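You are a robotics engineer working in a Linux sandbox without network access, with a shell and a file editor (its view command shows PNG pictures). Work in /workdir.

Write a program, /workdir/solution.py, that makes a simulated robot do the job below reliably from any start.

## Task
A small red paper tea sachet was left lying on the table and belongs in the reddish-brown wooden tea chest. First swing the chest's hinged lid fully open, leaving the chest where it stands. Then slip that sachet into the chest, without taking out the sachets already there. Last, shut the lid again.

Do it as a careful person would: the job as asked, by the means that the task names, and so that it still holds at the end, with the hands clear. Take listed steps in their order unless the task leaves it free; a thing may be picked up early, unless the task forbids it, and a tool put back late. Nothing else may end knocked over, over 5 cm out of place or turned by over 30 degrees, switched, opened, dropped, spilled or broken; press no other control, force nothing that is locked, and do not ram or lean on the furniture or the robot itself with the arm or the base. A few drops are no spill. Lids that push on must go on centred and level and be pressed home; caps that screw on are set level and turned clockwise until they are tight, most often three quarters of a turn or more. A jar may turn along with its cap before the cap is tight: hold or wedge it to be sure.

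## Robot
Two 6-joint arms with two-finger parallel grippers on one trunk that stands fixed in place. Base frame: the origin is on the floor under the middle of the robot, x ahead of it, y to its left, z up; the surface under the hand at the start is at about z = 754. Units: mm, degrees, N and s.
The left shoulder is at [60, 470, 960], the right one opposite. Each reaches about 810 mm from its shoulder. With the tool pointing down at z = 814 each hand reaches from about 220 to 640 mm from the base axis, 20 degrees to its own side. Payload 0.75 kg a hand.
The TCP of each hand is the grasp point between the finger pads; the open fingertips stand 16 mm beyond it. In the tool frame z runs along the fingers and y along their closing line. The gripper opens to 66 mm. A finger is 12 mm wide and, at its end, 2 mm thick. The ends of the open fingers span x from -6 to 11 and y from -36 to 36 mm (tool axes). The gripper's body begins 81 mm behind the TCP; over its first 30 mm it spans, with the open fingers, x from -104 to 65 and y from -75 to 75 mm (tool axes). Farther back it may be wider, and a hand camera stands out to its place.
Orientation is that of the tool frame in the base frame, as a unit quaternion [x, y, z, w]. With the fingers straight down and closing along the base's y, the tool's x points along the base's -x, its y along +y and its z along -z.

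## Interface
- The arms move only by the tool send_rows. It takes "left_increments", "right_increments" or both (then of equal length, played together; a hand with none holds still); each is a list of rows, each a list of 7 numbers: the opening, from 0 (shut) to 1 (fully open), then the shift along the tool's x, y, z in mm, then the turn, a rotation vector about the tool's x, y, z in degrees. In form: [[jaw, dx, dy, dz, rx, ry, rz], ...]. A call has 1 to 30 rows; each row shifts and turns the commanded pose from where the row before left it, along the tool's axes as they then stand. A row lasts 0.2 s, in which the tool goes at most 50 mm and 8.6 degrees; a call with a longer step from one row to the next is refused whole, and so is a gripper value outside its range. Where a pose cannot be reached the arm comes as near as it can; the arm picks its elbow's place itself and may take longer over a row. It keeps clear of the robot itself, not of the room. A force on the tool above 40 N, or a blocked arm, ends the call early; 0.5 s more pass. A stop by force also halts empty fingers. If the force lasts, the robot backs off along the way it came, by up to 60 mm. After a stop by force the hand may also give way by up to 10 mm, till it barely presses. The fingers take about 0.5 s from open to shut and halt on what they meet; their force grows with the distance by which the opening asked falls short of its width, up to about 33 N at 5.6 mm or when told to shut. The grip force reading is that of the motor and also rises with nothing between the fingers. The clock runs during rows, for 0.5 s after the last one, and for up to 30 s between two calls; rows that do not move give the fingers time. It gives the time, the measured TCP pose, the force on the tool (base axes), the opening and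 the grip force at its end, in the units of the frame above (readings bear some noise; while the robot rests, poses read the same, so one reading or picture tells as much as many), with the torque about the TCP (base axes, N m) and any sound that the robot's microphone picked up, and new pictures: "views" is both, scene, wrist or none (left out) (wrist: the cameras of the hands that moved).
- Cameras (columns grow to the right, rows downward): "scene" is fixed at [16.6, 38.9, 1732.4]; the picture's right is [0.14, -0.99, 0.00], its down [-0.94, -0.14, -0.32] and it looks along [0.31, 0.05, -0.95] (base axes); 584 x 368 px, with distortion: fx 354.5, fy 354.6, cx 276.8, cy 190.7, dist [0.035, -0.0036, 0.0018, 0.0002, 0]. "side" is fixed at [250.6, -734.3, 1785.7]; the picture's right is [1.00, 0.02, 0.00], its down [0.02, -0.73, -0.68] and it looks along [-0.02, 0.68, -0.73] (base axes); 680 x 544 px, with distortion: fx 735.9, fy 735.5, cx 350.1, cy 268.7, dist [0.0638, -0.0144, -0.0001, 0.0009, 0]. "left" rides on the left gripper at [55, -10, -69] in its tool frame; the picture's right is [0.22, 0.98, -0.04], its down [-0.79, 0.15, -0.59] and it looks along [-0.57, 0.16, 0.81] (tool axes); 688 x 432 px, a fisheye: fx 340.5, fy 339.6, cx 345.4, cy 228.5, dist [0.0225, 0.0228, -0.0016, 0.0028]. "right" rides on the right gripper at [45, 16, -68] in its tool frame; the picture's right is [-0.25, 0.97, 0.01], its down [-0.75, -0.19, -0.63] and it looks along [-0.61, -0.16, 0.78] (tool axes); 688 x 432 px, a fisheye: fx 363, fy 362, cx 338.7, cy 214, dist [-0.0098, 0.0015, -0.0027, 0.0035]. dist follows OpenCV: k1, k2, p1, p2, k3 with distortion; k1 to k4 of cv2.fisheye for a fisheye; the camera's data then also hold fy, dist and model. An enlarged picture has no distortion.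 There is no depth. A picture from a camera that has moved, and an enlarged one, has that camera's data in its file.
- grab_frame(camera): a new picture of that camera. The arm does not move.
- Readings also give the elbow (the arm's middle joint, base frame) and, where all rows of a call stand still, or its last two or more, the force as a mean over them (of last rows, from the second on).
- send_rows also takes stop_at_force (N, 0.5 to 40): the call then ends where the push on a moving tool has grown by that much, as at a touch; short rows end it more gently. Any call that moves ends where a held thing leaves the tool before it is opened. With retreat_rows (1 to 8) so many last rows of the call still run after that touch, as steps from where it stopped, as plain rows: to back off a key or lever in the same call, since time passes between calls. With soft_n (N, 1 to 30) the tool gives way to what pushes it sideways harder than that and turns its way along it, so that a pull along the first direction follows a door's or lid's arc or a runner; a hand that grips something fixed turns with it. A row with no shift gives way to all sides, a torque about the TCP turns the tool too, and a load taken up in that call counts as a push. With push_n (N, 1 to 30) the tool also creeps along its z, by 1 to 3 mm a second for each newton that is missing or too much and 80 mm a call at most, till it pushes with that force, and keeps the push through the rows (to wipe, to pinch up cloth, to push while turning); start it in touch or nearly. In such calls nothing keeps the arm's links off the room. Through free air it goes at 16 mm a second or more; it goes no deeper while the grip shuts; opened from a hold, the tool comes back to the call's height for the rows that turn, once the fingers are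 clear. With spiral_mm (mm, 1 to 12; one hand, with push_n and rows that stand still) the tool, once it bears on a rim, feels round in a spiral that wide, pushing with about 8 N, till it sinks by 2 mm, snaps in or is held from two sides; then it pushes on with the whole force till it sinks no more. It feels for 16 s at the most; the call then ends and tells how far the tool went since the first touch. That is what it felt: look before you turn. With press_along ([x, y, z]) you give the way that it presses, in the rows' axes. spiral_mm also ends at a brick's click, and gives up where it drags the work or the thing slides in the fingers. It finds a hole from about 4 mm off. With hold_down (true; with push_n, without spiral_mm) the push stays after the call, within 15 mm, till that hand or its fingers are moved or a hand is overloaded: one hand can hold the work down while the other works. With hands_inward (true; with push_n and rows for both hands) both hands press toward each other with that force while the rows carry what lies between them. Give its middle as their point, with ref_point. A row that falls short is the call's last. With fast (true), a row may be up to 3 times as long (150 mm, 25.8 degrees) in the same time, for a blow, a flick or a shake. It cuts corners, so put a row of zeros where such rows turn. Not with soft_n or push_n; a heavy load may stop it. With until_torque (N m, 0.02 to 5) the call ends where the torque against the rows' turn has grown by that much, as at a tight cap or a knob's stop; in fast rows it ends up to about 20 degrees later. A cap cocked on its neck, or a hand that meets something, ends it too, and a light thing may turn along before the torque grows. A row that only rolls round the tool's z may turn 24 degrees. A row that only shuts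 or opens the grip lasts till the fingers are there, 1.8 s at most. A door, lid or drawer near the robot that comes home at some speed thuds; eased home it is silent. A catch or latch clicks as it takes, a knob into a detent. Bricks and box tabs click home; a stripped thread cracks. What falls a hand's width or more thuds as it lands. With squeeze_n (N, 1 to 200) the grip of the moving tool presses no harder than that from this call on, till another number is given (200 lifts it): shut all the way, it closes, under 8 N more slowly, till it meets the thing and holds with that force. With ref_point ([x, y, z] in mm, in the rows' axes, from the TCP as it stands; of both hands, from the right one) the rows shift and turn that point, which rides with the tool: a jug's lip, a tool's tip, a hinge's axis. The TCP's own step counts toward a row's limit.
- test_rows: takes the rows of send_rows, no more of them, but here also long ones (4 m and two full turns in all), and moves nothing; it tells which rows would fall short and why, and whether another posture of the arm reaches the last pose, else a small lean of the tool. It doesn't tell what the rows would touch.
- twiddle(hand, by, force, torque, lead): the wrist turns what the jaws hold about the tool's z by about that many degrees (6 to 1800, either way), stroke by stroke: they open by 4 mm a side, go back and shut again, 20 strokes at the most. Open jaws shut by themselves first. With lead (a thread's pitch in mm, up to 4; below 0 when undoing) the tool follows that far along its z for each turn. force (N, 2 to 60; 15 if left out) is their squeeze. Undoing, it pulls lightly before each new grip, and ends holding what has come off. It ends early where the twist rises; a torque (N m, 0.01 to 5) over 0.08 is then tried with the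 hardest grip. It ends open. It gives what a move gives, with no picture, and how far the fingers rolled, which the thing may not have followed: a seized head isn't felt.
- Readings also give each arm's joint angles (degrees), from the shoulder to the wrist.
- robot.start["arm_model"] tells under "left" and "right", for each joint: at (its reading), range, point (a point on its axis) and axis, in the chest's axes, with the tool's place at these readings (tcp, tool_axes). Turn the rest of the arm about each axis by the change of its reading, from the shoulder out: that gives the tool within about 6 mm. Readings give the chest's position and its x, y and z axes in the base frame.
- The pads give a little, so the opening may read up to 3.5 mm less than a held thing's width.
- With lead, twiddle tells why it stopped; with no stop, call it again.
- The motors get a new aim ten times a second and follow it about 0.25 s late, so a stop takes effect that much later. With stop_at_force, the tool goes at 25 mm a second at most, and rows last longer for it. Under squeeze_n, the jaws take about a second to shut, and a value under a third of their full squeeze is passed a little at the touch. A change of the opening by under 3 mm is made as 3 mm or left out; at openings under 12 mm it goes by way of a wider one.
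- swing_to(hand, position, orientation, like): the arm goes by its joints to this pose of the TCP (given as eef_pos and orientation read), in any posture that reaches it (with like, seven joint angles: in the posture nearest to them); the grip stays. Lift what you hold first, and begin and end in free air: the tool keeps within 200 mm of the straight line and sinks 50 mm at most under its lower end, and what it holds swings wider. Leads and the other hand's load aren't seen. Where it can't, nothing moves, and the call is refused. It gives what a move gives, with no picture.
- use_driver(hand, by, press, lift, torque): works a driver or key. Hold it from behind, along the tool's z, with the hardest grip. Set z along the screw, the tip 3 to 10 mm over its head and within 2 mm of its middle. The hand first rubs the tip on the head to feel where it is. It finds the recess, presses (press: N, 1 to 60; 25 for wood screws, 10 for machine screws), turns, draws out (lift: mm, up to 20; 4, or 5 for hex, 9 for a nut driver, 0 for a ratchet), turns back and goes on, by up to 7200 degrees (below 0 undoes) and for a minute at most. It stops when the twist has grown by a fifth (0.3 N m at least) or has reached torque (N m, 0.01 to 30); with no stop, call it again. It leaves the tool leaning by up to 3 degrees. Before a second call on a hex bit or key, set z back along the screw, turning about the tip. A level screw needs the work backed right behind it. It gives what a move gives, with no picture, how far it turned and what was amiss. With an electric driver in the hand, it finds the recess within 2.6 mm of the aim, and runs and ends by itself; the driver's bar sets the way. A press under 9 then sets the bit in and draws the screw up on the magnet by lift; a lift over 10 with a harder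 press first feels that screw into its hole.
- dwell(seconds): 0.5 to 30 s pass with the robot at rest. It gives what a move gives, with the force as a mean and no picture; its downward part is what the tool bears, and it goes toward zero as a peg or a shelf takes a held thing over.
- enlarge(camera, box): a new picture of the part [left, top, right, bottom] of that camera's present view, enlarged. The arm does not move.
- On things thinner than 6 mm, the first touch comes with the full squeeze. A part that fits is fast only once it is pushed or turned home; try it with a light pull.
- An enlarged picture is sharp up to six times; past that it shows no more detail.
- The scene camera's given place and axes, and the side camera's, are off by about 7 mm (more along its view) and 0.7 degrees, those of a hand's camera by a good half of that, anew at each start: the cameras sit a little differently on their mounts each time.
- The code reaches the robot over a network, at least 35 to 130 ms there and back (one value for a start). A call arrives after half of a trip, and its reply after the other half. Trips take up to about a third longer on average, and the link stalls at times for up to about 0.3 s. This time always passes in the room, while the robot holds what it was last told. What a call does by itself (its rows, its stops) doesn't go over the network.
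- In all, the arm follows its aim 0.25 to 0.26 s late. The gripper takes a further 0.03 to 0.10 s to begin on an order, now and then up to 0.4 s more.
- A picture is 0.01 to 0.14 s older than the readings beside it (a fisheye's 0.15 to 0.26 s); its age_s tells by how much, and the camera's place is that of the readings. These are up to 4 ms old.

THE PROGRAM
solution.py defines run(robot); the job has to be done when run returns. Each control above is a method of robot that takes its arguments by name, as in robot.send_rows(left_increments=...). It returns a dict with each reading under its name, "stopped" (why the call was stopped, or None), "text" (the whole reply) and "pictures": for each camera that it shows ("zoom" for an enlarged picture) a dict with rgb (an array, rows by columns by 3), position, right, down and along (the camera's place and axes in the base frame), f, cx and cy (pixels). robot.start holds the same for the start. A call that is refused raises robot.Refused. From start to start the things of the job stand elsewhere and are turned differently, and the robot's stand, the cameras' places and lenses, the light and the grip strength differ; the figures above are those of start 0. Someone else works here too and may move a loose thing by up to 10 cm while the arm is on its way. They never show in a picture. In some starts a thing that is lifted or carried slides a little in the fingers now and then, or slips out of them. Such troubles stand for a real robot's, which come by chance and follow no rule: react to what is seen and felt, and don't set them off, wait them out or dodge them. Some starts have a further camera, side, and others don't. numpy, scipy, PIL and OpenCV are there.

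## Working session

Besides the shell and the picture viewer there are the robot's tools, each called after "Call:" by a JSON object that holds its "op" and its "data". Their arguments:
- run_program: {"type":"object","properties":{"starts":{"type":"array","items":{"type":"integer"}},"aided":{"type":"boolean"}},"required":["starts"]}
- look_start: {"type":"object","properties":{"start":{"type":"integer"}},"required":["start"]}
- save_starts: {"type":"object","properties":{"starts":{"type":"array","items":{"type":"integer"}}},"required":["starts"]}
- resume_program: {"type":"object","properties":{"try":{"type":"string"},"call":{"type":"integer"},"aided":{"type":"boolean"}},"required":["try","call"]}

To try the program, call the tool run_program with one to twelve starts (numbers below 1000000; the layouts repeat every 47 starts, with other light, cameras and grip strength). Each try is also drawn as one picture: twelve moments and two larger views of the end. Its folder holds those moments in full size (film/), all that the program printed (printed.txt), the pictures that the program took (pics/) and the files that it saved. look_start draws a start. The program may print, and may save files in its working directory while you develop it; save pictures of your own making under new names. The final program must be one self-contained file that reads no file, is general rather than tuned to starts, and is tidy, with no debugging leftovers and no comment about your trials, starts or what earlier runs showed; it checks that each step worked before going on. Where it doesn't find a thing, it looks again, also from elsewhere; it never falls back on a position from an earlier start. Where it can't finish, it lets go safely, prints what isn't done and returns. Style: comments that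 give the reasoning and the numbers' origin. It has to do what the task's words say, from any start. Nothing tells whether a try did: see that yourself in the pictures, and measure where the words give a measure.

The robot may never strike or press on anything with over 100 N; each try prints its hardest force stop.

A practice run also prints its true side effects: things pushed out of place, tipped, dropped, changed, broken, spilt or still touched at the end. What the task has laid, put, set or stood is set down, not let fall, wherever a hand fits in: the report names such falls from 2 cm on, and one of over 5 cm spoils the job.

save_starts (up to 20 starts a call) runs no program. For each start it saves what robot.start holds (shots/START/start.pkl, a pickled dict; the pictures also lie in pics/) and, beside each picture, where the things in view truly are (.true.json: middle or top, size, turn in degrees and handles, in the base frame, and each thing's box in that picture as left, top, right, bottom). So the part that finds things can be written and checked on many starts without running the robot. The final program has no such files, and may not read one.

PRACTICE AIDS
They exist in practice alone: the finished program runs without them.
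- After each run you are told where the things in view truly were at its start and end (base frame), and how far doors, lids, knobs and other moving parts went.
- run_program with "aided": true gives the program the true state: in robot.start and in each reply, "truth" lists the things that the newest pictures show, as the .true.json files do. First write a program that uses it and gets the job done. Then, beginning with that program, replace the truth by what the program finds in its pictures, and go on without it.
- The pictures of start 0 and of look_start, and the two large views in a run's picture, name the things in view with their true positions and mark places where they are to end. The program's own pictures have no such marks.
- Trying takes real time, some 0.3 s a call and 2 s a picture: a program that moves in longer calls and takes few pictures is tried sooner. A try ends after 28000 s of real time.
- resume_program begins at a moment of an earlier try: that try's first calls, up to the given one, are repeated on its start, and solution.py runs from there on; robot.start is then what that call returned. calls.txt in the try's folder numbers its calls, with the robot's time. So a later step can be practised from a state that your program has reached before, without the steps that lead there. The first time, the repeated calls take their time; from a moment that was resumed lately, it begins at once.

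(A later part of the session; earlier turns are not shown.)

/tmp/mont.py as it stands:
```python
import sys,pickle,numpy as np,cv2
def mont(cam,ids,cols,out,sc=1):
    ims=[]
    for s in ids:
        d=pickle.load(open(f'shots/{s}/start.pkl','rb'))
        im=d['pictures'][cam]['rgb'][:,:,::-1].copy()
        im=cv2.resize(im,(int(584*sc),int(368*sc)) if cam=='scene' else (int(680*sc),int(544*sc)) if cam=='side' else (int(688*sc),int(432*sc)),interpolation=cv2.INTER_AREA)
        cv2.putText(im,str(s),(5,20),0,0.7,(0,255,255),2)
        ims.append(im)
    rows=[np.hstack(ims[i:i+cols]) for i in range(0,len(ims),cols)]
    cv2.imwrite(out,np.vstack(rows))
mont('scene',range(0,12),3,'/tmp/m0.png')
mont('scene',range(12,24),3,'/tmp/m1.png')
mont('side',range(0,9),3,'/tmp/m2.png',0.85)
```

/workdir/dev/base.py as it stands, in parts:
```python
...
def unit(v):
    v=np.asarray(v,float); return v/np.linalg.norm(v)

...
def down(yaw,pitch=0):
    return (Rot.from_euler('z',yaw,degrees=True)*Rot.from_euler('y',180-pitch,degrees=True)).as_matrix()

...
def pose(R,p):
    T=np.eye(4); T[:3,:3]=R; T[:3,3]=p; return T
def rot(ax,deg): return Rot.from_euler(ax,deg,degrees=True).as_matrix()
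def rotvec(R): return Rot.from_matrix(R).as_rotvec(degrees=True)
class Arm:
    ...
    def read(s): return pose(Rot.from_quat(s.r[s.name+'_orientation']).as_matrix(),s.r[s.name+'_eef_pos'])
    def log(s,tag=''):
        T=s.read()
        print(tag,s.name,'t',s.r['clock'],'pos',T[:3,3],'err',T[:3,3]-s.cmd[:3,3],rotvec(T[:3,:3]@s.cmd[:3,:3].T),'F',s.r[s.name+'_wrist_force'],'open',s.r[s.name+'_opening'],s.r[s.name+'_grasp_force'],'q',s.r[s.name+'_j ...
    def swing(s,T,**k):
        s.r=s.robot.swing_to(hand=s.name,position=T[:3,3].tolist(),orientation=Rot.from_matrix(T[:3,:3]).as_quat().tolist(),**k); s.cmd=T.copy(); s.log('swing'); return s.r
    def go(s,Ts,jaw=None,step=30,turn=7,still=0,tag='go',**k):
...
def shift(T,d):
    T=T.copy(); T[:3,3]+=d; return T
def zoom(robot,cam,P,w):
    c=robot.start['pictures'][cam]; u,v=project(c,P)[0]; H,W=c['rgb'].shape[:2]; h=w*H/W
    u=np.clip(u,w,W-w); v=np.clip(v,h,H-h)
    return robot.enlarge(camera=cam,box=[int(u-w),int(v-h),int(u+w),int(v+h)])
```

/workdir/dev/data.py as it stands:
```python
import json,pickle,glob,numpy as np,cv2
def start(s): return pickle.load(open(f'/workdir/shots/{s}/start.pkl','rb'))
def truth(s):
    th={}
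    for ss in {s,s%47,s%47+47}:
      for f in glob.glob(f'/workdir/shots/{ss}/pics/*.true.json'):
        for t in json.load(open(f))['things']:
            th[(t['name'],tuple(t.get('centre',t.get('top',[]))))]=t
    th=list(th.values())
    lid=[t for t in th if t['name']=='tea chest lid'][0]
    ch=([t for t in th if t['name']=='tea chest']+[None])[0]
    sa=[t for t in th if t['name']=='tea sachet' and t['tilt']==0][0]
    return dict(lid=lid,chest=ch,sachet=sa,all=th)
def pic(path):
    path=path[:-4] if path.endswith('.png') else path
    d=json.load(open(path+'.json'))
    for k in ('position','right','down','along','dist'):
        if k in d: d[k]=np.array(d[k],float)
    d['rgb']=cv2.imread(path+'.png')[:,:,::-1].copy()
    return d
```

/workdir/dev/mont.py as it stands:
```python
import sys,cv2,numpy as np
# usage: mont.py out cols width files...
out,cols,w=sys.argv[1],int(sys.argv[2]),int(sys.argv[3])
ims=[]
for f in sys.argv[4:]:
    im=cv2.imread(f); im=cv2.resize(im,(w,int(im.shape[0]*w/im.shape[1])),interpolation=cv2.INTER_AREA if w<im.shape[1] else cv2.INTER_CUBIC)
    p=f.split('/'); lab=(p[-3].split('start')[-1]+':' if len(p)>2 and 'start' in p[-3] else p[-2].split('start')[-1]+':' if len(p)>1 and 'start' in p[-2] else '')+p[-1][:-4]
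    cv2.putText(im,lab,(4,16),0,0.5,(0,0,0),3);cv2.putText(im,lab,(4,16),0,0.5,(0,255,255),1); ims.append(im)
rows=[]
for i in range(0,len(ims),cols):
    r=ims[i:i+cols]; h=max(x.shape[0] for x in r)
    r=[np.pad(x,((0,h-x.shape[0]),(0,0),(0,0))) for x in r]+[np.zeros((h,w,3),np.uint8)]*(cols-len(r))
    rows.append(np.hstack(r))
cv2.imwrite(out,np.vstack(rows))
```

```bash
cd /workdir; sed -i "s/l.startswith(('left_','right_','clock','chest'))/l.startswith(('left_','right_','clock','chest','left joints','right joints'))/" dev/base.py; cut -d'"' -f1 runs/005_start5/printed.txt | sed 's/open 66.0 0..//; s/left //' | head -30; python3 dev/mont.py /tmp/m.png 3 640 $(ls runs/005_start5/pics/*.png | tail -6)
```

```text
swing right t 1.9 pos [ 332.6 -397.9 1074.3] err [ 2.6  2.1 -5.7] [-0.1  1.5  0.1] F [12.6, 4.2, 6.9]  q [14.6, -13.6, 0.0, 102.0, 0.3, 93.1, 14.5]  
swing t 3.6 pos [286.5  48.9 937.2] err [-1.   5.  -5.5] [1.1 0.7 0.2] F [-3.6, 14.9, 1.5]  q [78.6, 30.3, 0.0, 81.2, -44.5, 81.4, 110.3]  
null t 4.5 pos [286.8  48.7 937.2] err [-0.7  4.8 -5.5] [1.1 0.5 0.2] F [-3.5, 16.3, 1.4]  q [78.6, 30.3, 0.0, 81.2, -44.6, 81.4, 110.3]  [
null t 5.3 pos [286.8  48.7 937.2] err [-0.7  4.8 -5.5] [1.1 0.5 0.2] F [-3.2, 15.9, 1.1]  q [78.6, 30.3, 0.0, 81.2, -44.6, 81.4, 110.3]  [
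[0, 0, 2] t 6.2 pos [286.9  47.6 937.9] err [-0.6  3.7 -6.8] [0.9 0.5 0.1] F [-2.7, 15.8, 0.3]  q [78.6, 30.3, 0.0, 81.0, -44.6, 81.4, 110.3]  [
[0, 0, 2] t 7.0 pos [286.8  47.2 938.3] err [-0.7  3.3 -8.4] [0.7 0.5 0.1] F [-2.5, 15.2, -0.8]  q [78.6, 30.3, 0.0, 81.0, -44.6, 81.4, 110.3]  [
[0, 0, 2] t 7.9 pos [286.8  46.5 939.9] err [-0.7  2.6 -8.8] [0.8 0.5 0. ] F [-2.8, 14.3, -1.0]  q [78.6, 30.3, 0.0, 80.7, -44.6, 81.6, 110.0]  [
[0, 0, 2] t 8.9 pos [287.1  46.5 940.5] err [ -0.4   2.6 -10.2] [ 0.9  0.4 -0. ] F [-1.8, 15.0, -3.3]  q [78.6, 30.3, 0.0, 80.5, -44.6, 81.7, 109.9]  [
[0, 0, 2] t 9.7 pos [287.1  46.6 941.5] err [ -0.4   2.7 -11.2] [ 1.1  0.4 -0.1] F [-2.6, 12.9, -3.9]  q [78.6, 30.3, 0.0, 80.3, -44.6, 82.0, 109.6]  [
[0, 0, -2] t 10.6 pos [287.1  46.6 941.5] err [-0.4  2.7 -9.2] [ 1.1  0.4 -0.1] F [-1.4, 9.2, 0.3]  q [78.6, 30.3, 0.0, 80.3, -44.6, 82.0, 109.6]  [
[0, 0, -2] t 11.4 pos [287.1  46.4 941.5] err [-0.4  2.5 -7.2] [ 0.9  0.4 -0. ] F [0.6, -4.2, 3.3]  q [78.6, 30.3, 0.0, 80.3, -44.6, 81.9, 109.7]  [
[0, 0, -2] t 12.2 pos [287.1  45.8 941.4] err [-0.4  1.9 -5.3] [ 0.7  0.5 -0. ] F [0.8, -3.4, 4.6]  q [78.6, 30.3, 0.0, 80.3, -44.6, 81.8, 109.9]  [
[0, 0, -2] t 13.1 pos [287.1  45.5 941.4] err [-0.4  1.6 -3.3] [0.5 0.3 0.1] F [0.4, -0.4, 5.2]  q [78.6, 30.3, 0.0, 80.3, -44.6, 81.7, 110.0]  [
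[0, 0, -2] t 13.9 pos [287.   45.8 939.5] err [-0.5  1.9 -3.2] [0.5 0.3 0.2] F [-0.2, 1.2, 4.6]  q [78.6, 30.4, 0.0, 80.6, -44.7, 81.4, 110.4]  [
[2, 0, 0] t 14.8 pos [287.   45.7 938.2] err [-2.5  1.8 -4.5] [0.6 0.5 0.1] F [-2.6, 7.8, 3.5]  q [78.6, 30.5, 0.0, 80.6, -44.7, 81.4, 110.4]  [
[2, 0, 0] t 15.6 pos [288.5  46.2 937.4] err [-3.   2.3 -5.3] [0.7 0.4 0.1] F [-4.1, 13.6, 2.1]  q [78.5, 30.6, 0.0, 80.6, -44.7, 81.3, 110.3]  [
[2, 0, 0] t 16.4 pos [290.1  46.6 937.3] err [-3.4  2.7 -5.4] [0.8 0.4 0. ] F [-3.4, 11.9, 1.0]  q [78.3, 30.7, 0.0, 80.6, -44.8, 81.2, 110.1]  [
[2, 0, 0] t 17.3 pos [292.1  46.8 937.6] err [-3.4  2.9 -5.1] [0.8 0.4 0. ] F [-3.2, 11.1, 1.6]  q [78.0, 30.7, 0.0, 80.6, -44.8, 81.0, 110.0]  [
[2, 0, 0] t 18.1 pos [294.1  47.2 937. ] err [-3.4  3.3 -5.7] [0.9 0.4 0.1] F [-4.7, 15.5, -0.1]  q [77.8, 30.8, 0.0, 80.5, -44.9, 81.0, 109.7]  [
[-2, 0, 0] t 19.0 pos [294.1  47.2 937. ] err [-1.4  3.3 -5.7] [0.9 0.4 0.1] F [-2.9, 14.1, 1.3]  q [77.8, 30.8, 0.0, 80.5, -44.9, 81.0, 109.7]  [
[-2, 0, 0] t 19.8 pos [293.1  46.5 936.9] err [-0.4  2.6 -5.8] [ 0.9  0.4 -0. ] F [-1.9, 8.8, 1.1]  q [77.9, 30.8, 0.0, 80.5, -44.9, 80.9, 109.7]  [
[-2, 0, 0] t 20.7 pos [291.8  45.8 936.8] err [ 0.3  1.9 -5.9] [ 0.8  0.4 -0.1] F [-0.4, 2.8, 2.5]  q [78.1, 30.8, 0.0, 80.5, -44.9, 80.9, 109.9]  [
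[-2, 0, 0] t 21.6 pos [289.7  44.5 936.9] err [ 0.2  0.6 -5.8] [ 0.6  0.2 -0.3] F [0.8, 0.0, 2.4]  q [78.4, 30.8, 0.0, 80.5, -44.9, 80.9, 110.2]  [
[-2, 0, 0] t 22.4 pos [288.1  43.9 936.7] err [ 0.6 -0.  -6. ] [ 0.5  0.3 -0.2] F [2.2, -3.0, 2.7]  q [78.6, 30.8, 0.0, 80.5, -44.9, 81.0, 110.3]  [
[0, 2, 0] t 23.3 pos [287.8  45.9 935. ] err [ 0.3 -0.  -7.7] [ 0.8  0.3 -0.3] F [2.6, -7.8, 1.5]  q [78.6, 30.8, 0.0, 80.9, -44.9, 81.0, 110.4]  [
[0, 2, 0] t 24.1 pos [287.2  49.4 930.8] err [ -0.3   1.5 -11.9] [ 1.5  0.5 -0. ] F [2.1, -11.4, 1.4]  q [78.6, 30.8, 0.0, 81.8, -44.9, 80.9, 110.6]  [
[0, 2, 0] t 24.9 pos [286.5  51.3 928.3] err [ -1.    1.4 -14.4] [ 1.8  0.6 -0.1] F [2.3, -14.1, 0.2]  q [78.6, 30.8, 0.0, 82.4, -44.9, 80.7, 110.8]  [
[0, 2, 0] t 25.8 pos [286.3  53.1 925.4] err [ -1.2   1.2 -17.3] [ 2.1  0.7 -0.2] F [2.9, -15.5, -1.6]  q [78.6, 30.8, 0.0, 83.0, -44.9, 80.5, 111.0]  [
[0, 2, 0] t 26.6 pos [285.8  55.4 922.6] err [ -1.7   1.5 -20.1] [ 2.5  0.7 -0.1] F [3.1, -18.7, -2.3]  q [78.6, 30.8, 0.0, 83.6, -44.9, 80.3, 111.2]  [
[0, -2, 0] t 27.5 pos [285.7  55.6 922.5] err [ -1.8   3.7 -20.2] [ 2.5  0.7 -0.1] F [1.0, -3.6, -5.0]  q [78.6, 30.8, 0.0, 83.6, -44.9, 80.3, 111.2]  [
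```

View /tmp/m.png

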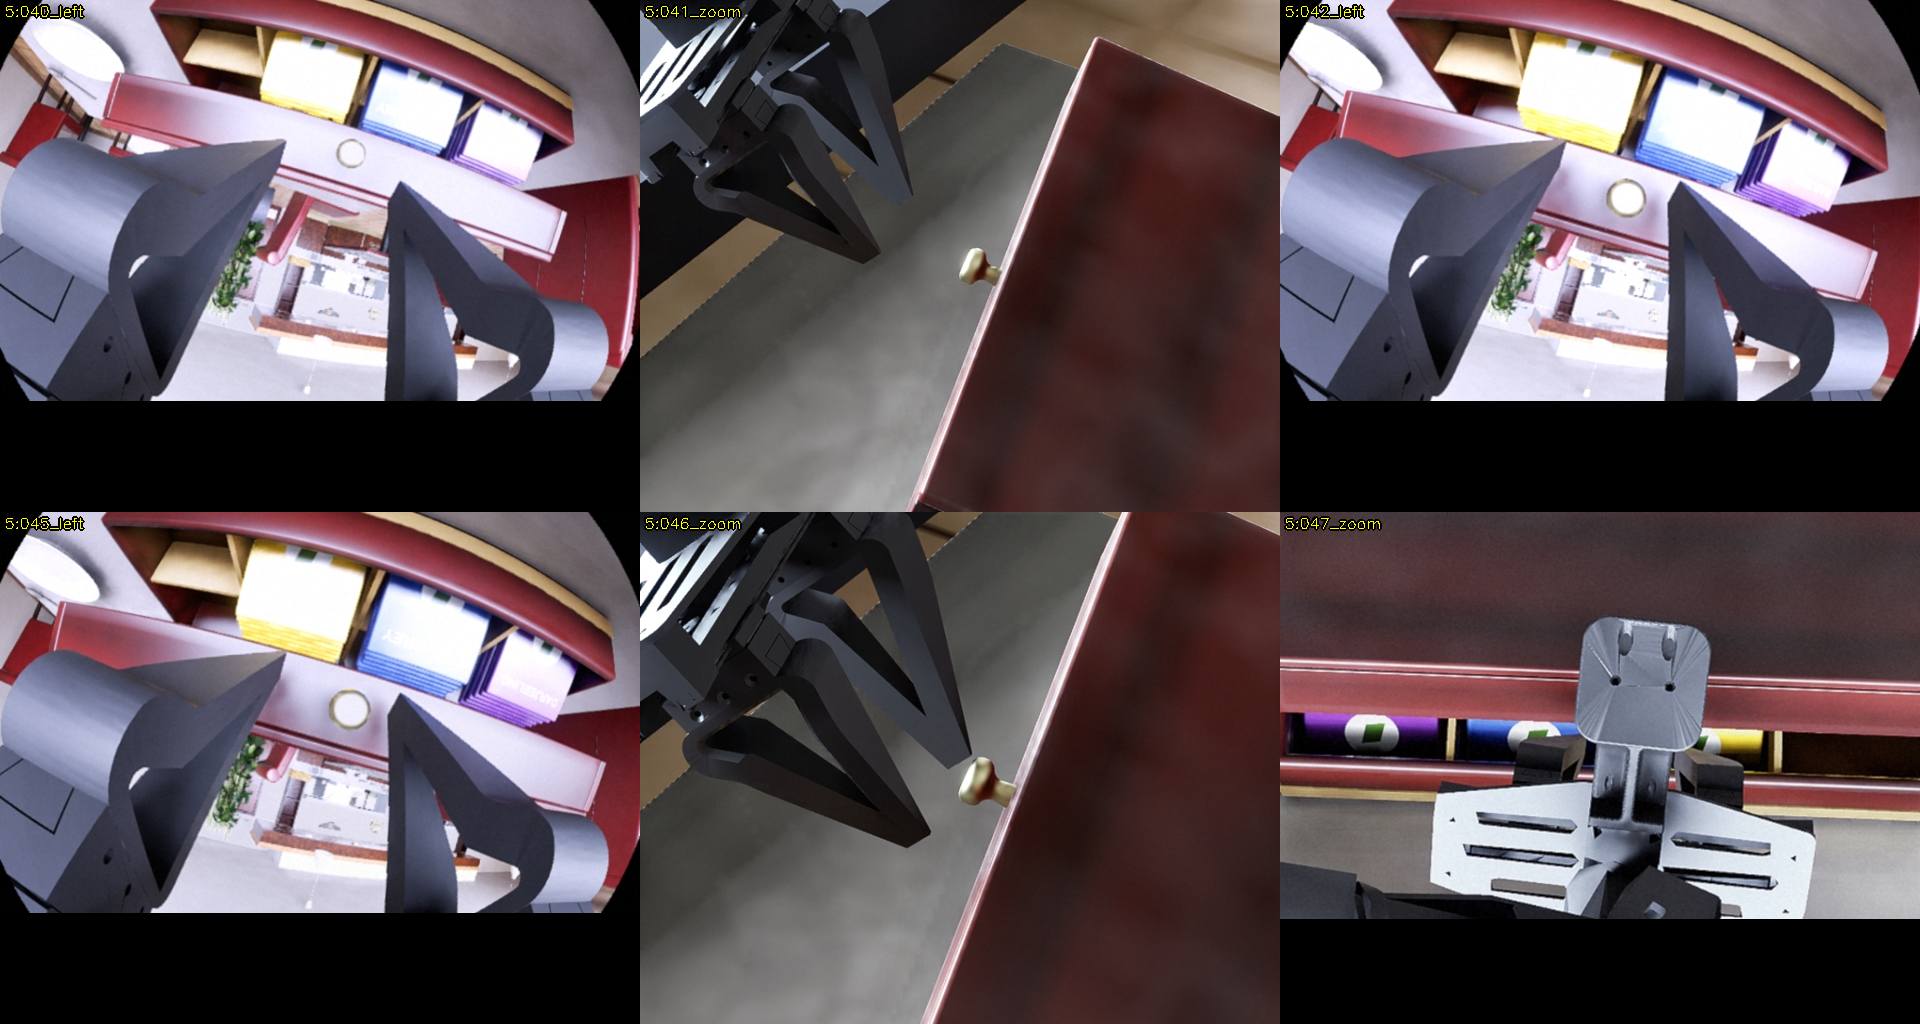

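```bash
cd /workdir; cat >> dev/base.py <<'E'
UP,FORE,HAND,OFF=np.hypot(300,60),300.,200.,np.degrees(np.arctan2(60,300))
def fk(name,q):
    m=-1 if name=='left' else 1; S=np.array([60,-470.*m,960])
    R1=rot('z',m*q[0]); R3=R1@rot('y',q[1]+q[2]); R=R3@rot('z',m*q[3])@rot('y',q[4])@rot('z',m*q[5])
    return pose(R,S+UP*(R1@rot('y',q[1]+OFF))[:,2]+FORE*R3[:,2]+HAND*R[:,2])
def ik(name,T):
    m=-1 if name=='left' else 1; S=np.array([60,-470.*m,960])
    w=T[:3,3]-HAND*T[:3,2]-S; d=np.linalg.norm(w)
    a=np.degrees(np.arctan2(w[1],w[0])); lean=np.degrees(np.arccos(w[2]/d))
    q2=lean-np.degrees(np.arccos(np.clip((UP**2+d*d-FORE**2)/(2*UP*d),-1,1)))-OFF
    q23=lean+np.degrees(np.arccos(np.clip((FORE**2+d*d-UP**2)/(2*FORE*d),-1,1)))
    e=Rot.from_matrix((rot('z',a)@rot('y',q23)).T@T[:3,:3]).as_euler('ZYZ',degrees=True)
    return np.array([m*a,q2,q23-q2,m*e[0],e[1],m*e[2]])
E
cat > /tmp/a.py <<'E'
import sys; sys.path.insert(0,'/workdir/dev')
from data import *; from base import *
np.set_printoptions(precision=2)
E=[];P=[]
for s in range(60):
    d=start(s)
    for h in ('left','right'):
        T=pose(Rot.from_quat(d[h+'_orientation']).as_matrix(),d[h+'_eef_pos']); q=np.delete(d[h+'_joint angles'],2)
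        E.append(np.r_[fk(h,q)[:3,3]-T[:3,3],ik(h,T)-q])
        m=d['arm_model'][h]; p=np.array(m['point']); P.append(np.r_[abs(p[1]),np.linalg.norm(p[3]-p[1]),np.linalg.norm(p[5]-p[3]),np.linalg.norm(m['tcp']-p[5]),d['chest position']])
E=np.array(E);print(E.mean(0),E.std(0));P=np.array(P);print(P.mean(0),P.std(0))
E
python3 /tmp/a.py
cat dev/base.py > solution.py; cat >> solution.py <<'E'

def run(robot):
    np.set_printoptions(precision=2)
    L=Arm(robot,'left'); R=Arm(robot,'right')
    R.swing(pose(down(0),[330,-400,1080]))
    Arm.log=lambda s,t='':print(t,'lag',ik(s.name,s.cmd)-ik(s.name,s.read()),'q',ik(s.name,s.read()),s.r['stopped'] or '')
    for T in (pose(down(0,45),[350,150,1000]),pose(down(0,10),[400,0,960])):
        L.swing(T); q=ik('left',T)
        for d in (3,4,4.3,4.6,2,0,-2,-2.3,-2.6,3,-3):
            L.go(fk('left',q+d*np.array([1,1,-1,1,1,1])),tag='%5.1f'%d)
        L.go(L.cmd,still=10,tag='wait ')
    print(robot.test_rows(left_increments=[[1,0,0,0,0,0,0],[1,-400,0,0,0,0,0]]))
E
```

```text
[ 0.21  0.01 -0.35  0.01 -0.1   0.07 -0.02 -0.01  0.04] [0.22 0.38 0.26 0.04 0.06 0.09 0.06 0.08 0.06]
[ 60.   470.     0.   305.85 300.   199.75   0.01   0.01 959.99] [0.   0.   0.   0.03 0.04 0.05 0.09 0.1  0.1 ]
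```

Call:
{"op": "run_program", "data": {"starts": [1,3], "aided": true}}

```text
start 1: the program ran to its end; ended at 31 s after 28 calls; force stops 0; side effects: none; picture: runs/006_start1/film.png
truly, at the start (base frame, mm): tea chest lid middle [446.0, 225.0, 815.0], turned to -0.0 degrees (shut 0.0, open 92.0); tea sachet middle [282.0, 7.0, 748.0], turned -33.0 degrees; tea chest middle [446.0, 225.0, 767.0], turned -83.0 degrees; napkin middle [283.0, -293.0, 746.0], its own corners [[324.0, -195.0, 746.0], [323.0, -196.0, 747.0], [332.0, -384.0, 747.0], [334.0, -384.0, 746.0]], 52% lying open; bread plate middle [499.0, -249.0, 756.0], turned 139.0 degrees; fork middle [399.0, -302.0, 752.0], turned -79.0 degrees
truly, at the end (base frame, mm): tea chest lid middle [446.0, 225.0, 815.0], turned to -0.0 degrees (shut 0.0, open 92.0); tea sachet middle [282.0, 7.0, 748.0], turned -33.0 degrees; tea chest middle [446.0, 225.0, 767.0], turned -83.0 degrees; fork middle [399.0, -302.0, 752.0], turned -79.0 degrees; bread plate middle [499.0, -249.0, 756.0], turned 139.0 degrees; napkin middle [283.0, -293.0, 746.0], its own corners [[324.0, -195.0, 746.0], [323.0, -196.0, 747.0], [332.0, -384.0, 747.0], [334.0, -384.0, 746.0]], 52% lying open
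truly, parts that move: tea chest lid turns from 0 (shut) to 92 (open) degrees: -0 at the start, -0 to -0 on the way, -0 at the end
   0.03] q [59.88 50.92 32.6  -5.61 94.67 59.22] 
  4.0 lag [ 0.13 -0.51 -0.62  0.14  0.05  0.01] q [60.86 52.58 30.68 -4.53 96.31 60.24] 
  4.3 lag [ 0.21 -0.34 -0.75 -0.17  0.2   0.03] q [61.09 52.7  30.51 -3.91 96.46 60.52] 
  4.6 lag [ 0.19 -0.36 -0.77 -0.    0.06  0.01] q [61.4  53.02 30.23 -3.78 96.91 60.84] 
  2.0 lag [-0.09 -2.91  0.32 -0.33 -0.47 -0.07] q [59.08 52.97 31.74 -6.05 94.84 58.32] 
  0.0 lag [-0.04 -3.52  1.08 -0.39 -1.   -0.18] q [57.04 51.58 32.98 -7.99 93.36 56.42] 
 -2.0 lag [-0.16 -3.11  0.48 -0.24 -0.71 -0.47] q [ 55.16  49.17  35.58 -10.14  91.07  54.71] 
 -2.3 lag [-0.07 -3.18  0.34 -0.44 -0.71  0.27] q [ 54.77  48.94  36.02 -10.24  90.77  53.67] 
 -2.6 lag [ 0.   -2.84 -0.26 -0.41 -0.02  0.02] q [ 54.4   48.3   36.92 -10.57  89.78  53.63] 
  3.0 lag [ 0.06  0.31 -2.15  0.22  1.15  0.04] q [59.94 50.75 33.21 -5.6  94.22 59.21] 
 -3.0 lag [-0.04 -2.51 -0.73 -0.21  0.11 -0.06] q [ 54.04  47.57  37.79 -11.17  89.26  53.31] 
wait  lag [ 0.01 -2.44 -0.83 -0.22  0.15  0.09] q [ 53.99  47.5   37.89 -11.16  89.21  53.15] 
{'stopped': None, 'text': 'left hand would fall short: row 2 (row 2: the arm is stretched; short by 374.0 mm and 0.0 degrees; no clear posture reaches the last pose from here)', 'left hand would fall short': 'row 2 (row 2: the arm is stretched; short by 374.0 mm and 0.0 degrees; no clear posture reaches the last pose from here)', 'truth': [{'name': 'tea chest lid', 'centre': [446.0, 225.0, 815.0], 'handles': [[361.0, 215.0, 804.0]], 'moves': 'turns', 'axis': [-0.12, 0.99, 0.0], 'pivot': [521.0, 234.0, 789.0], 'now': -0.0, 'shut_open': [0.0, 92.0]}, {'name': 'tea sachet', 'centre': [282.0, 7.0, 748.0], 'size':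 [58.0, 66.0, 5.0], 'yaw': -33.0, 'tilt': 0, 'foot_top_z': [745.0, 750.0]}, {'name': 'tea chest', 'centre': [446.0, 225.0, 767.0], 'size': [291.0, 150.0, 44.0], 'yaw': -83.0, 'tilt': 0, 'foot_top_z': [745.0, 789.0]}, {'name': 'fork', 'centre': [399.0, -302.0, 752.0], 'size': [185.0, 24.0, 13.0], 'yaw': -79.0, 'tilt': 0, 'foot_top_z': [745.0, 758.0]}, {'name': 'bread plate', 'centre': [499.0, -249.0, 756.0], 'size': [156.0, 148.0, 21.0], 'yaw': 139.0, 'tilt': 0, 'foot_top_z': [745.0, 767.0]}, {'name': 'napkin', 'centre': [283.0, -293.0, 746.0], 'corners': [[334.0, -384.0, 746.0], [324.0, -195.0, 746.0], [229.0, -201.0, 746.0], [240.0, -391.0, 746.0]], 'top_z': 751.0, 'own_corners': [[324.0, -195.0, 746.0], [323.0, -196.0, 747.0], [332.0, -384.0, 747.0], [334.0, -384.0, 746.0]], 'lies_open': 0.52}], 'pictures': {}}

start 3: the program ran to its end; ended at 31 s after 28 calls; force stops 0; side effects: none; picture: runs/006_start3/film.png
truly, at the start (base frame, mm): tea chest lid middle [542.0, 155.0, 827.0], turned to -0.0 degrees (shut 0.0, open 92.0); tea sachet middle [376.0, 5.0, 761.0], turned -87.0 degrees; napkin middle [396.0, -242.0, 759.0], its own corners [[437.0, -144.0, 759.0], [436.0, -145.0, 760.0], [444.0, -333.0, 760.0], [447.0, -333.0, 759.0]], 52% lying open; fork middle [521.0, -250.0, 765.0], turned -90.0 degrees; tea chest middle [543.0, 155.0, 780.0], turned -85.0 degrees
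truly, at the end (base frame, mm): tea chest lid middle [542.0, 155.0, 827.0], turned to -0.0 degrees (shut 0.0, open 92.0); tea sachet middle [376.0, 5.0, 761.0], turned -87.0 degrees; tea chest middle [543.0, 155.0, 780.0], turned -85.0 degrees; napkin middle [396.0, -242.0, 759.0], its own corners [[437.0, -144.0, 759.0], [436.0, -145.0, 760.0], [444.0, -333.0, 760.0], [447.0, -333.0, 759.0]], 52% lying open; fork middle [521.0, -250.0, 765.0], turned -90.0 degrees; bread plate middle [661.0, -272.0, 769.0], turned 130.0 degrees
truly, parts that move: tea chest lid turns from 0 (shut) to 92 (open) degrees: -0 at the start, -0 to -0 on the way, -0 at the end
09  0.19] q [60.01 51.66 31.52 -5.74 95.45 59.05] 
  4.0 lag [ 0.07  0.4  -1.91  0.21  0.99  0.02] q [60.93 51.66 31.97 -4.59 95.37 60.23] 
  4.3 lag [ 0.18 -0.11 -1.35  0.04  0.44  0.23] q [61.12 52.47 31.11 -4.12 96.22 60.32] 
  4.6 lag [ 0.05 -0.19 -1.14  0.36  0.33  0.12] q [61.55 52.86 30.6  -4.14 96.63 60.73] 
  2.0 lag [-0.16 -2.75  0.05 -0.17 -0.41 -0.26] q [59.16 52.82 32.01 -6.21 94.77 58.5 ] 
  0.0 lag [-0.04 -3.13  0.22 -0.33 -0.21 -0.26] q [57.04 51.2  33.84 -8.06 92.57 56.51] 
 -2.0 lag [-0.15 -3.14  0.4  -0.32 -0.49 -0.26] q [ 55.15  49.2   35.66 -10.06  90.85  54.5 ] 
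 -2.3 lag [-0.18 -2.99  0.37 -0.24 -0.43 -0.29] q [ 54.88  48.76  35.99 -10.44  90.49  54.24] 
 -2.6 lag [-0.12 -2.97  0.22 -0.42 -0.55 -0.13] q [ 54.51  48.44  36.44 -10.56  90.31  53.78] 
  3.0 lag [ 0.12 -0.1  -1.44  0.14  0.54  0.14] q [59.87 51.16 32.5  -5.52 94.83 59.11] 
 -3.0 lag [-0.14 -2.88 -0.39 -0.36  0.13 -0.18] q [ 54.14  47.94  37.45 -11.02  89.23  53.42] 
wait  lag [-0.1  -2.94 -0.25 -0.3  -0.02 -0.11] q [ 54.1   48.01  37.31 -11.08  89.39  53.36] 
{'stopped': None, 'text': 'left hand would fall short: row 2 (row 2: the arm is stretched; short by 375.0 mm and 0.0 degrees; no clear posture reaches the last pose from here)', 'left hand would fall short': 'row 2 (row 2: the arm is stretched; short by 375.0 mm and 0.0 degrees; no clear posture reaches the last pose from here)', 'truth': [{'name': 'tea chest lid', 'centre': [542.0, 155.0, 827.0], 'handles': [[458.0, 147.0, 816.0]], 'moves': 'turns', 'axis': [-0.09, 1.0, 0.0], 'pivot': [616.0, 162.0, 802.0], 'now': -0.0, 'shut_open': [0.0, 92.0]}, {'name': 'tea sachet', 'centre': [376.0, 5.0, 761.0], 'size': [57.0, 65.0, 5.0], 'yaw': -87.0, 'tilt': 0, 'foot_top_z': [759.0, 763.0]}, {'name': 'tea chest', 'centre': [543.0, 155.0, 780.0], 'size': [287.0, 148.0, 43.0], 'yaw': -85.0, 'tilt': 0, 'foot_top_z': [759.0, 802.0]}, {'name': 'napkin', 'centre': [396.0, -242.0, 759.0], 'corners': [[447.0, -333.0, 759.0], [437.0, -144.0, 759.0], [342.0, -150.0, 759.0], [353.0, -341.0, 759.0]], 'top_z': 765.0, 'own_corners': [[437.0, -144.0, 759.0], [436.0, -145.0, 760.0], [444.0, -333.0, 760.0], [447.0, -333.0, 759.0]], 'lies_open': 0.52}, {'name': 'fork', 'centre': [521.0, -250.0, 765.0], 'size': [185.0, 24.0, 13.0], 'yaw': -90.0, 'tilt': 0, 'foot_top_z': [759.0, 771.0]}, {'name': 'bread plate', 'centre': [661.0, -272.0, 769.0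], 'size': [156.0, 148.0, 21.0], 'yaw': 130.0, 'tilt': 0, 'foot_top_z': [759.0, 780.0]}], 'pictures': {}}
```

```bash
cd /workdir; ls runs; for r in $(ls -d runs/* | tail -2); do head -14 $r/printed.txt | tail -13; done
```

```text
004_start4
005_start5
006_start1
006_start3
swing lag [ 0.08 -0.05  0.05 -0.39 -0.5   0.12] q [ 65.02   3.07 109.47 -49.57  57.4   89.61] 
  3.0 lag [ 0.27 -0.01 -0.87 -0.08  0.29  0.34] q [ 67.82   6.03 107.38 -46.88  59.62  92.39] 
  4.0 lag [ 0.12 -0.11 -0.89  0.2   0.31 -0.09] q [ 68.97   7.14 106.41 -46.15  60.59  93.82] 
  4.3 lag [ 0.2  -0.03 -0.89 -0.22  0.41  0.09] q [ 69.19   7.35 106.11 -45.44  60.79  93.94] 
  4.6 lag [-0.1  -0.17 -0.81  0.19  0.04 -0.04] q [ 69.79   7.79 105.73 -45.55  61.46  94.36] 
  2.0 lag [-0.2  -2.1   0.22 -0.64 -0.58 -0.29] q [ 67.29   7.12 107.29 -47.32  59.48  92.01] 
  0.0 lag [-0.12 -1.7  -0.3  -0.26  0.11 -0.27] q [ 65.22   4.72 109.82 -49.7   56.79  90.  ] 
 -2.0 lag [-0.14 -1.9   0.33 -0.94 -0.52  0.18] q [ 63.23   2.92 111.19 -51.02  55.42  87.55] 
 -2.3 lag [-0.19 -2.03  0.2  -0.34 -0.41  0.09] q [ 62.99   2.75 111.62 -51.92  55.02  87.34] 
 -2.6 lag [-0.15 -1.94  0.02 -0.28 -0.16 -0.23] q [ 62.65   2.36 112.1  -52.28  54.46  87.36] 
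  3.0 lag [ 0.31 -0.2  -0.73  0.07  0.32  0.5 ] q [ 67.79   6.22 107.25 -47.03  59.58  92.22] 
 -3.0 lag [-0.16 -2.01  0.11 -0.49 -0.4  -0.15] q [ 62.25   2.03 112.41 -52.47  54.3   86.88] 
wait  lag [-0.14 -1.84 -0.1  -0.35 -0.17 -0.08] q [ 62.24   1.86 112.62 -52.61  54.07  86.81] 
swing lag [ 0.24 -0.17  0.21 -0.72 -0.33  0.04] q [ 64.85   3.2  109.31 -49.24  57.23  89.69] 
  3.0 lag [ 0.45  0.05 -0.7  -0.17  0.33  0.87] q [ 67.65   5.97 107.22 -46.79  59.57  91.86] 
  4.0 lag [ 0.12  0.03 -0.81 -0.02  0.19  0.26] q [ 68.98   6.99 106.33 -45.94  60.71  93.47] 
  4.3 lag [ 0.06 -0.13 -0.68 -0.03 -0.05  0.19] q [ 69.34   7.45 105.9  -45.63  61.25  93.84] 
  4.6 lag [ 0.05 -0.12 -0.79  0.04  0.05  0.09] q [ 69.64   7.74 105.71 -45.4   61.45  94.24] 
  2.0 lag [-0.24 -2.01  0.23 -0.67 -0.38 -0.11] q [ 67.33   7.03 107.29 -47.29  59.28  91.83] 
  0.0 lag [-0.11 -2.18  0.43 -0.82 -0.3   0.18] q [ 65.2    5.2  109.09 -49.14  57.2   89.55] 
 -2.0 lag [-0.17 -2.22  0.44 -0.52 -0.32 -0.01] q [ 63.26   3.24 111.08 -51.44  55.22  87.73] 
 -2.3 lag [-0.01 -2.12  0.29 -0.79 -0.11  0.03] q [ 62.8    2.84 111.53 -51.47  54.71  87.4 ] 
 -2.6 lag [-0.08 -2.1   0.35 -0.55 -0.25 -0.02] q [ 62.57   2.53 111.77 -52.01  54.55  87.15] 
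  3.0 lag [ 0.41 -0.2  -0.89  0.14  0.63  0.15] q [ 67.68   6.22 107.41 -47.1   59.27  92.58] 
 -3.0 lag [-0.08 -2.2   0.58 -0.83 -0.61  0.06] q [ 62.18   2.23 111.94 -52.13  54.51  86.66] 
wait  lag [ 0.03 -2.05  0.36 -0.61 -0.24  0.24] q [ 62.07   2.07 112.16 -52.35  54.14  86.49] 
```

```bash
cd /workdir; cat >> dev/base.py <<'E'
def wrist_r(name,q): return UP*np.sin(np.radians(q[1]+OFF))+FORE*np.sin(np.radians(q[1]+q[2]))
def between(A,B,step=25,turn=6):
    d=B[:3,3]-A[:3,3]; w=rotvec(A[:3,:3].T@B[:3,:3]); n=max(1,int(np.ceil(max(np.linalg.norm(d)/step,np.linalg.norm(w)/turn))))
    return [pose(A[:3,:3]@Rot.from_rotvec(w*i/n,degrees=True).as_matrix(),A[:3,3]+d*i/n) for i in range(1,n+1)]
def move(a,Ts,step=25,tag='move',**k):
    if isinstance(Ts,np.ndarray): Ts=[Ts]
    C=a.read(); path=[]
    for T in Ts: path+=between(C,T,step); C=T
    q0=ik(a.name,a.read()); out=[]; way=getattr(a,'way',np.zeros(6))
    for T in path:
        q=ik(a.name,T); way=np.clip(way+(q-q0)/0.15,-1,1); q0=q
        hi=np.array([.17,-.1,.25,.1,.25,.2]); lo=np.array([-.14,-wrist_r(a.name,q)/190,-.85,-.45,-.35,-.12])
        out.append(fk(a.name,q+(hi+lo)/2+way*(hi-lo)/2))
    a.way=way; a.want=C
    return a.go(out,step=45,turn=8,tag=tag,**k)
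def log(s,tag=''):
    T=s.read(); W=getattr(s,'want',s.cmd) if tag!='swing' else s.cmd
    print(tag,s.name[0],s.r['clock'],T[:3,3],'err',T[:3,3]-W[:3,3],rotvec(T[:3,:3]@W[:3,:3].T),'F',s.r[s.name+'_wrist_force'],'open',s.r[s.name+'_opening'],s.r[s.name+'_grasp_force'],s.r['stopped'] or '',[l for l in s.r['text'].split('\n') if not l.startswith(('left_','right_','clock','chest','left joints','right joints'))] or '')
Arm.log=log
def at(R,P,G=(2,0,10)): return pose(R,np.array(P)-R@np.array(G))
def reach(name,T):
    m=-1 if name=='left' else 1
    return np.linalg.norm(T[:3,3]-HAND*T[:3,2]-[60,-470.*m,960])
E
cat dev/base.py > solution.py; cat >> solution.py <<'E'

def run(robot):
    tr=robot.start['truth']
    lid=[t for t in tr if t['name']=='tea chest lid'][0]
    sa=[t for t in tr if t['name']=='tea sachet' and t['tilt']==0][0]
    L=Arm(robot,'left'); R=Arm(robot,'right')
    R.swing(pose(down(0),[330,-400,1080]))
    L.swing(pose(down(0),[330,430,1100]))
    robot.grab_frame(camera='scene')
    zoom(robot,'scene',lid['centre'],150)
    ax=unit(lid['axis']); yaw=np.degrees(np.arctan2(ax[1],ax[0]))-90
    k=np.array(lid['handles'][0]); pv=np.array(lid['pivot'])
    knob=lambda a:pv+Rot.from_rotvec(ax*(a-lid['now']),degrees=True).apply(k-pv)
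    Rt=down(yaw,45); z=Rt[:,2]
    L.swing(at(Rt,k-z*60+[0,0,60]))
    move(L,at(Rt,k-z*50),jaw=.6,views='wrist')
    move(L,at(Rt,k),step=10,views='wrist')
    L.go(L.cmd,jaw=0,still=3,squeeze_n=20,views='wrist')
    zoom(robot,'side',k,60)
    a0=lid['now']
    for a1 in (30,60,92):
        r=move(L,[at(down(yaw,45+a/6),knob(a)) for a in np.linspace(a0,a1,8)[1:]],views='both'); a0=a1
        print([(t.get('now'),t.get('handles'),t.get('pivot')) for t in r['truth'] if t['name']=='tea chest lid'],knob(a1))
    L.go(L.cmd,jaw=.6,still=3,views='wrist')
    T=L.want
    move(L,shift(T,-T[:3,2]*50),views='wrist')
    move(L,shift(T,-T[:3,2]*100))
    L.swing(pose(down(0),[330,430,1100]))
    robot.grab_frame(camera='scene')
    zoom(robot,'scene',lid['centre'],150)
    zoom(robot,'side',lid['centre'],180)
E
```

```text
(no output)
```

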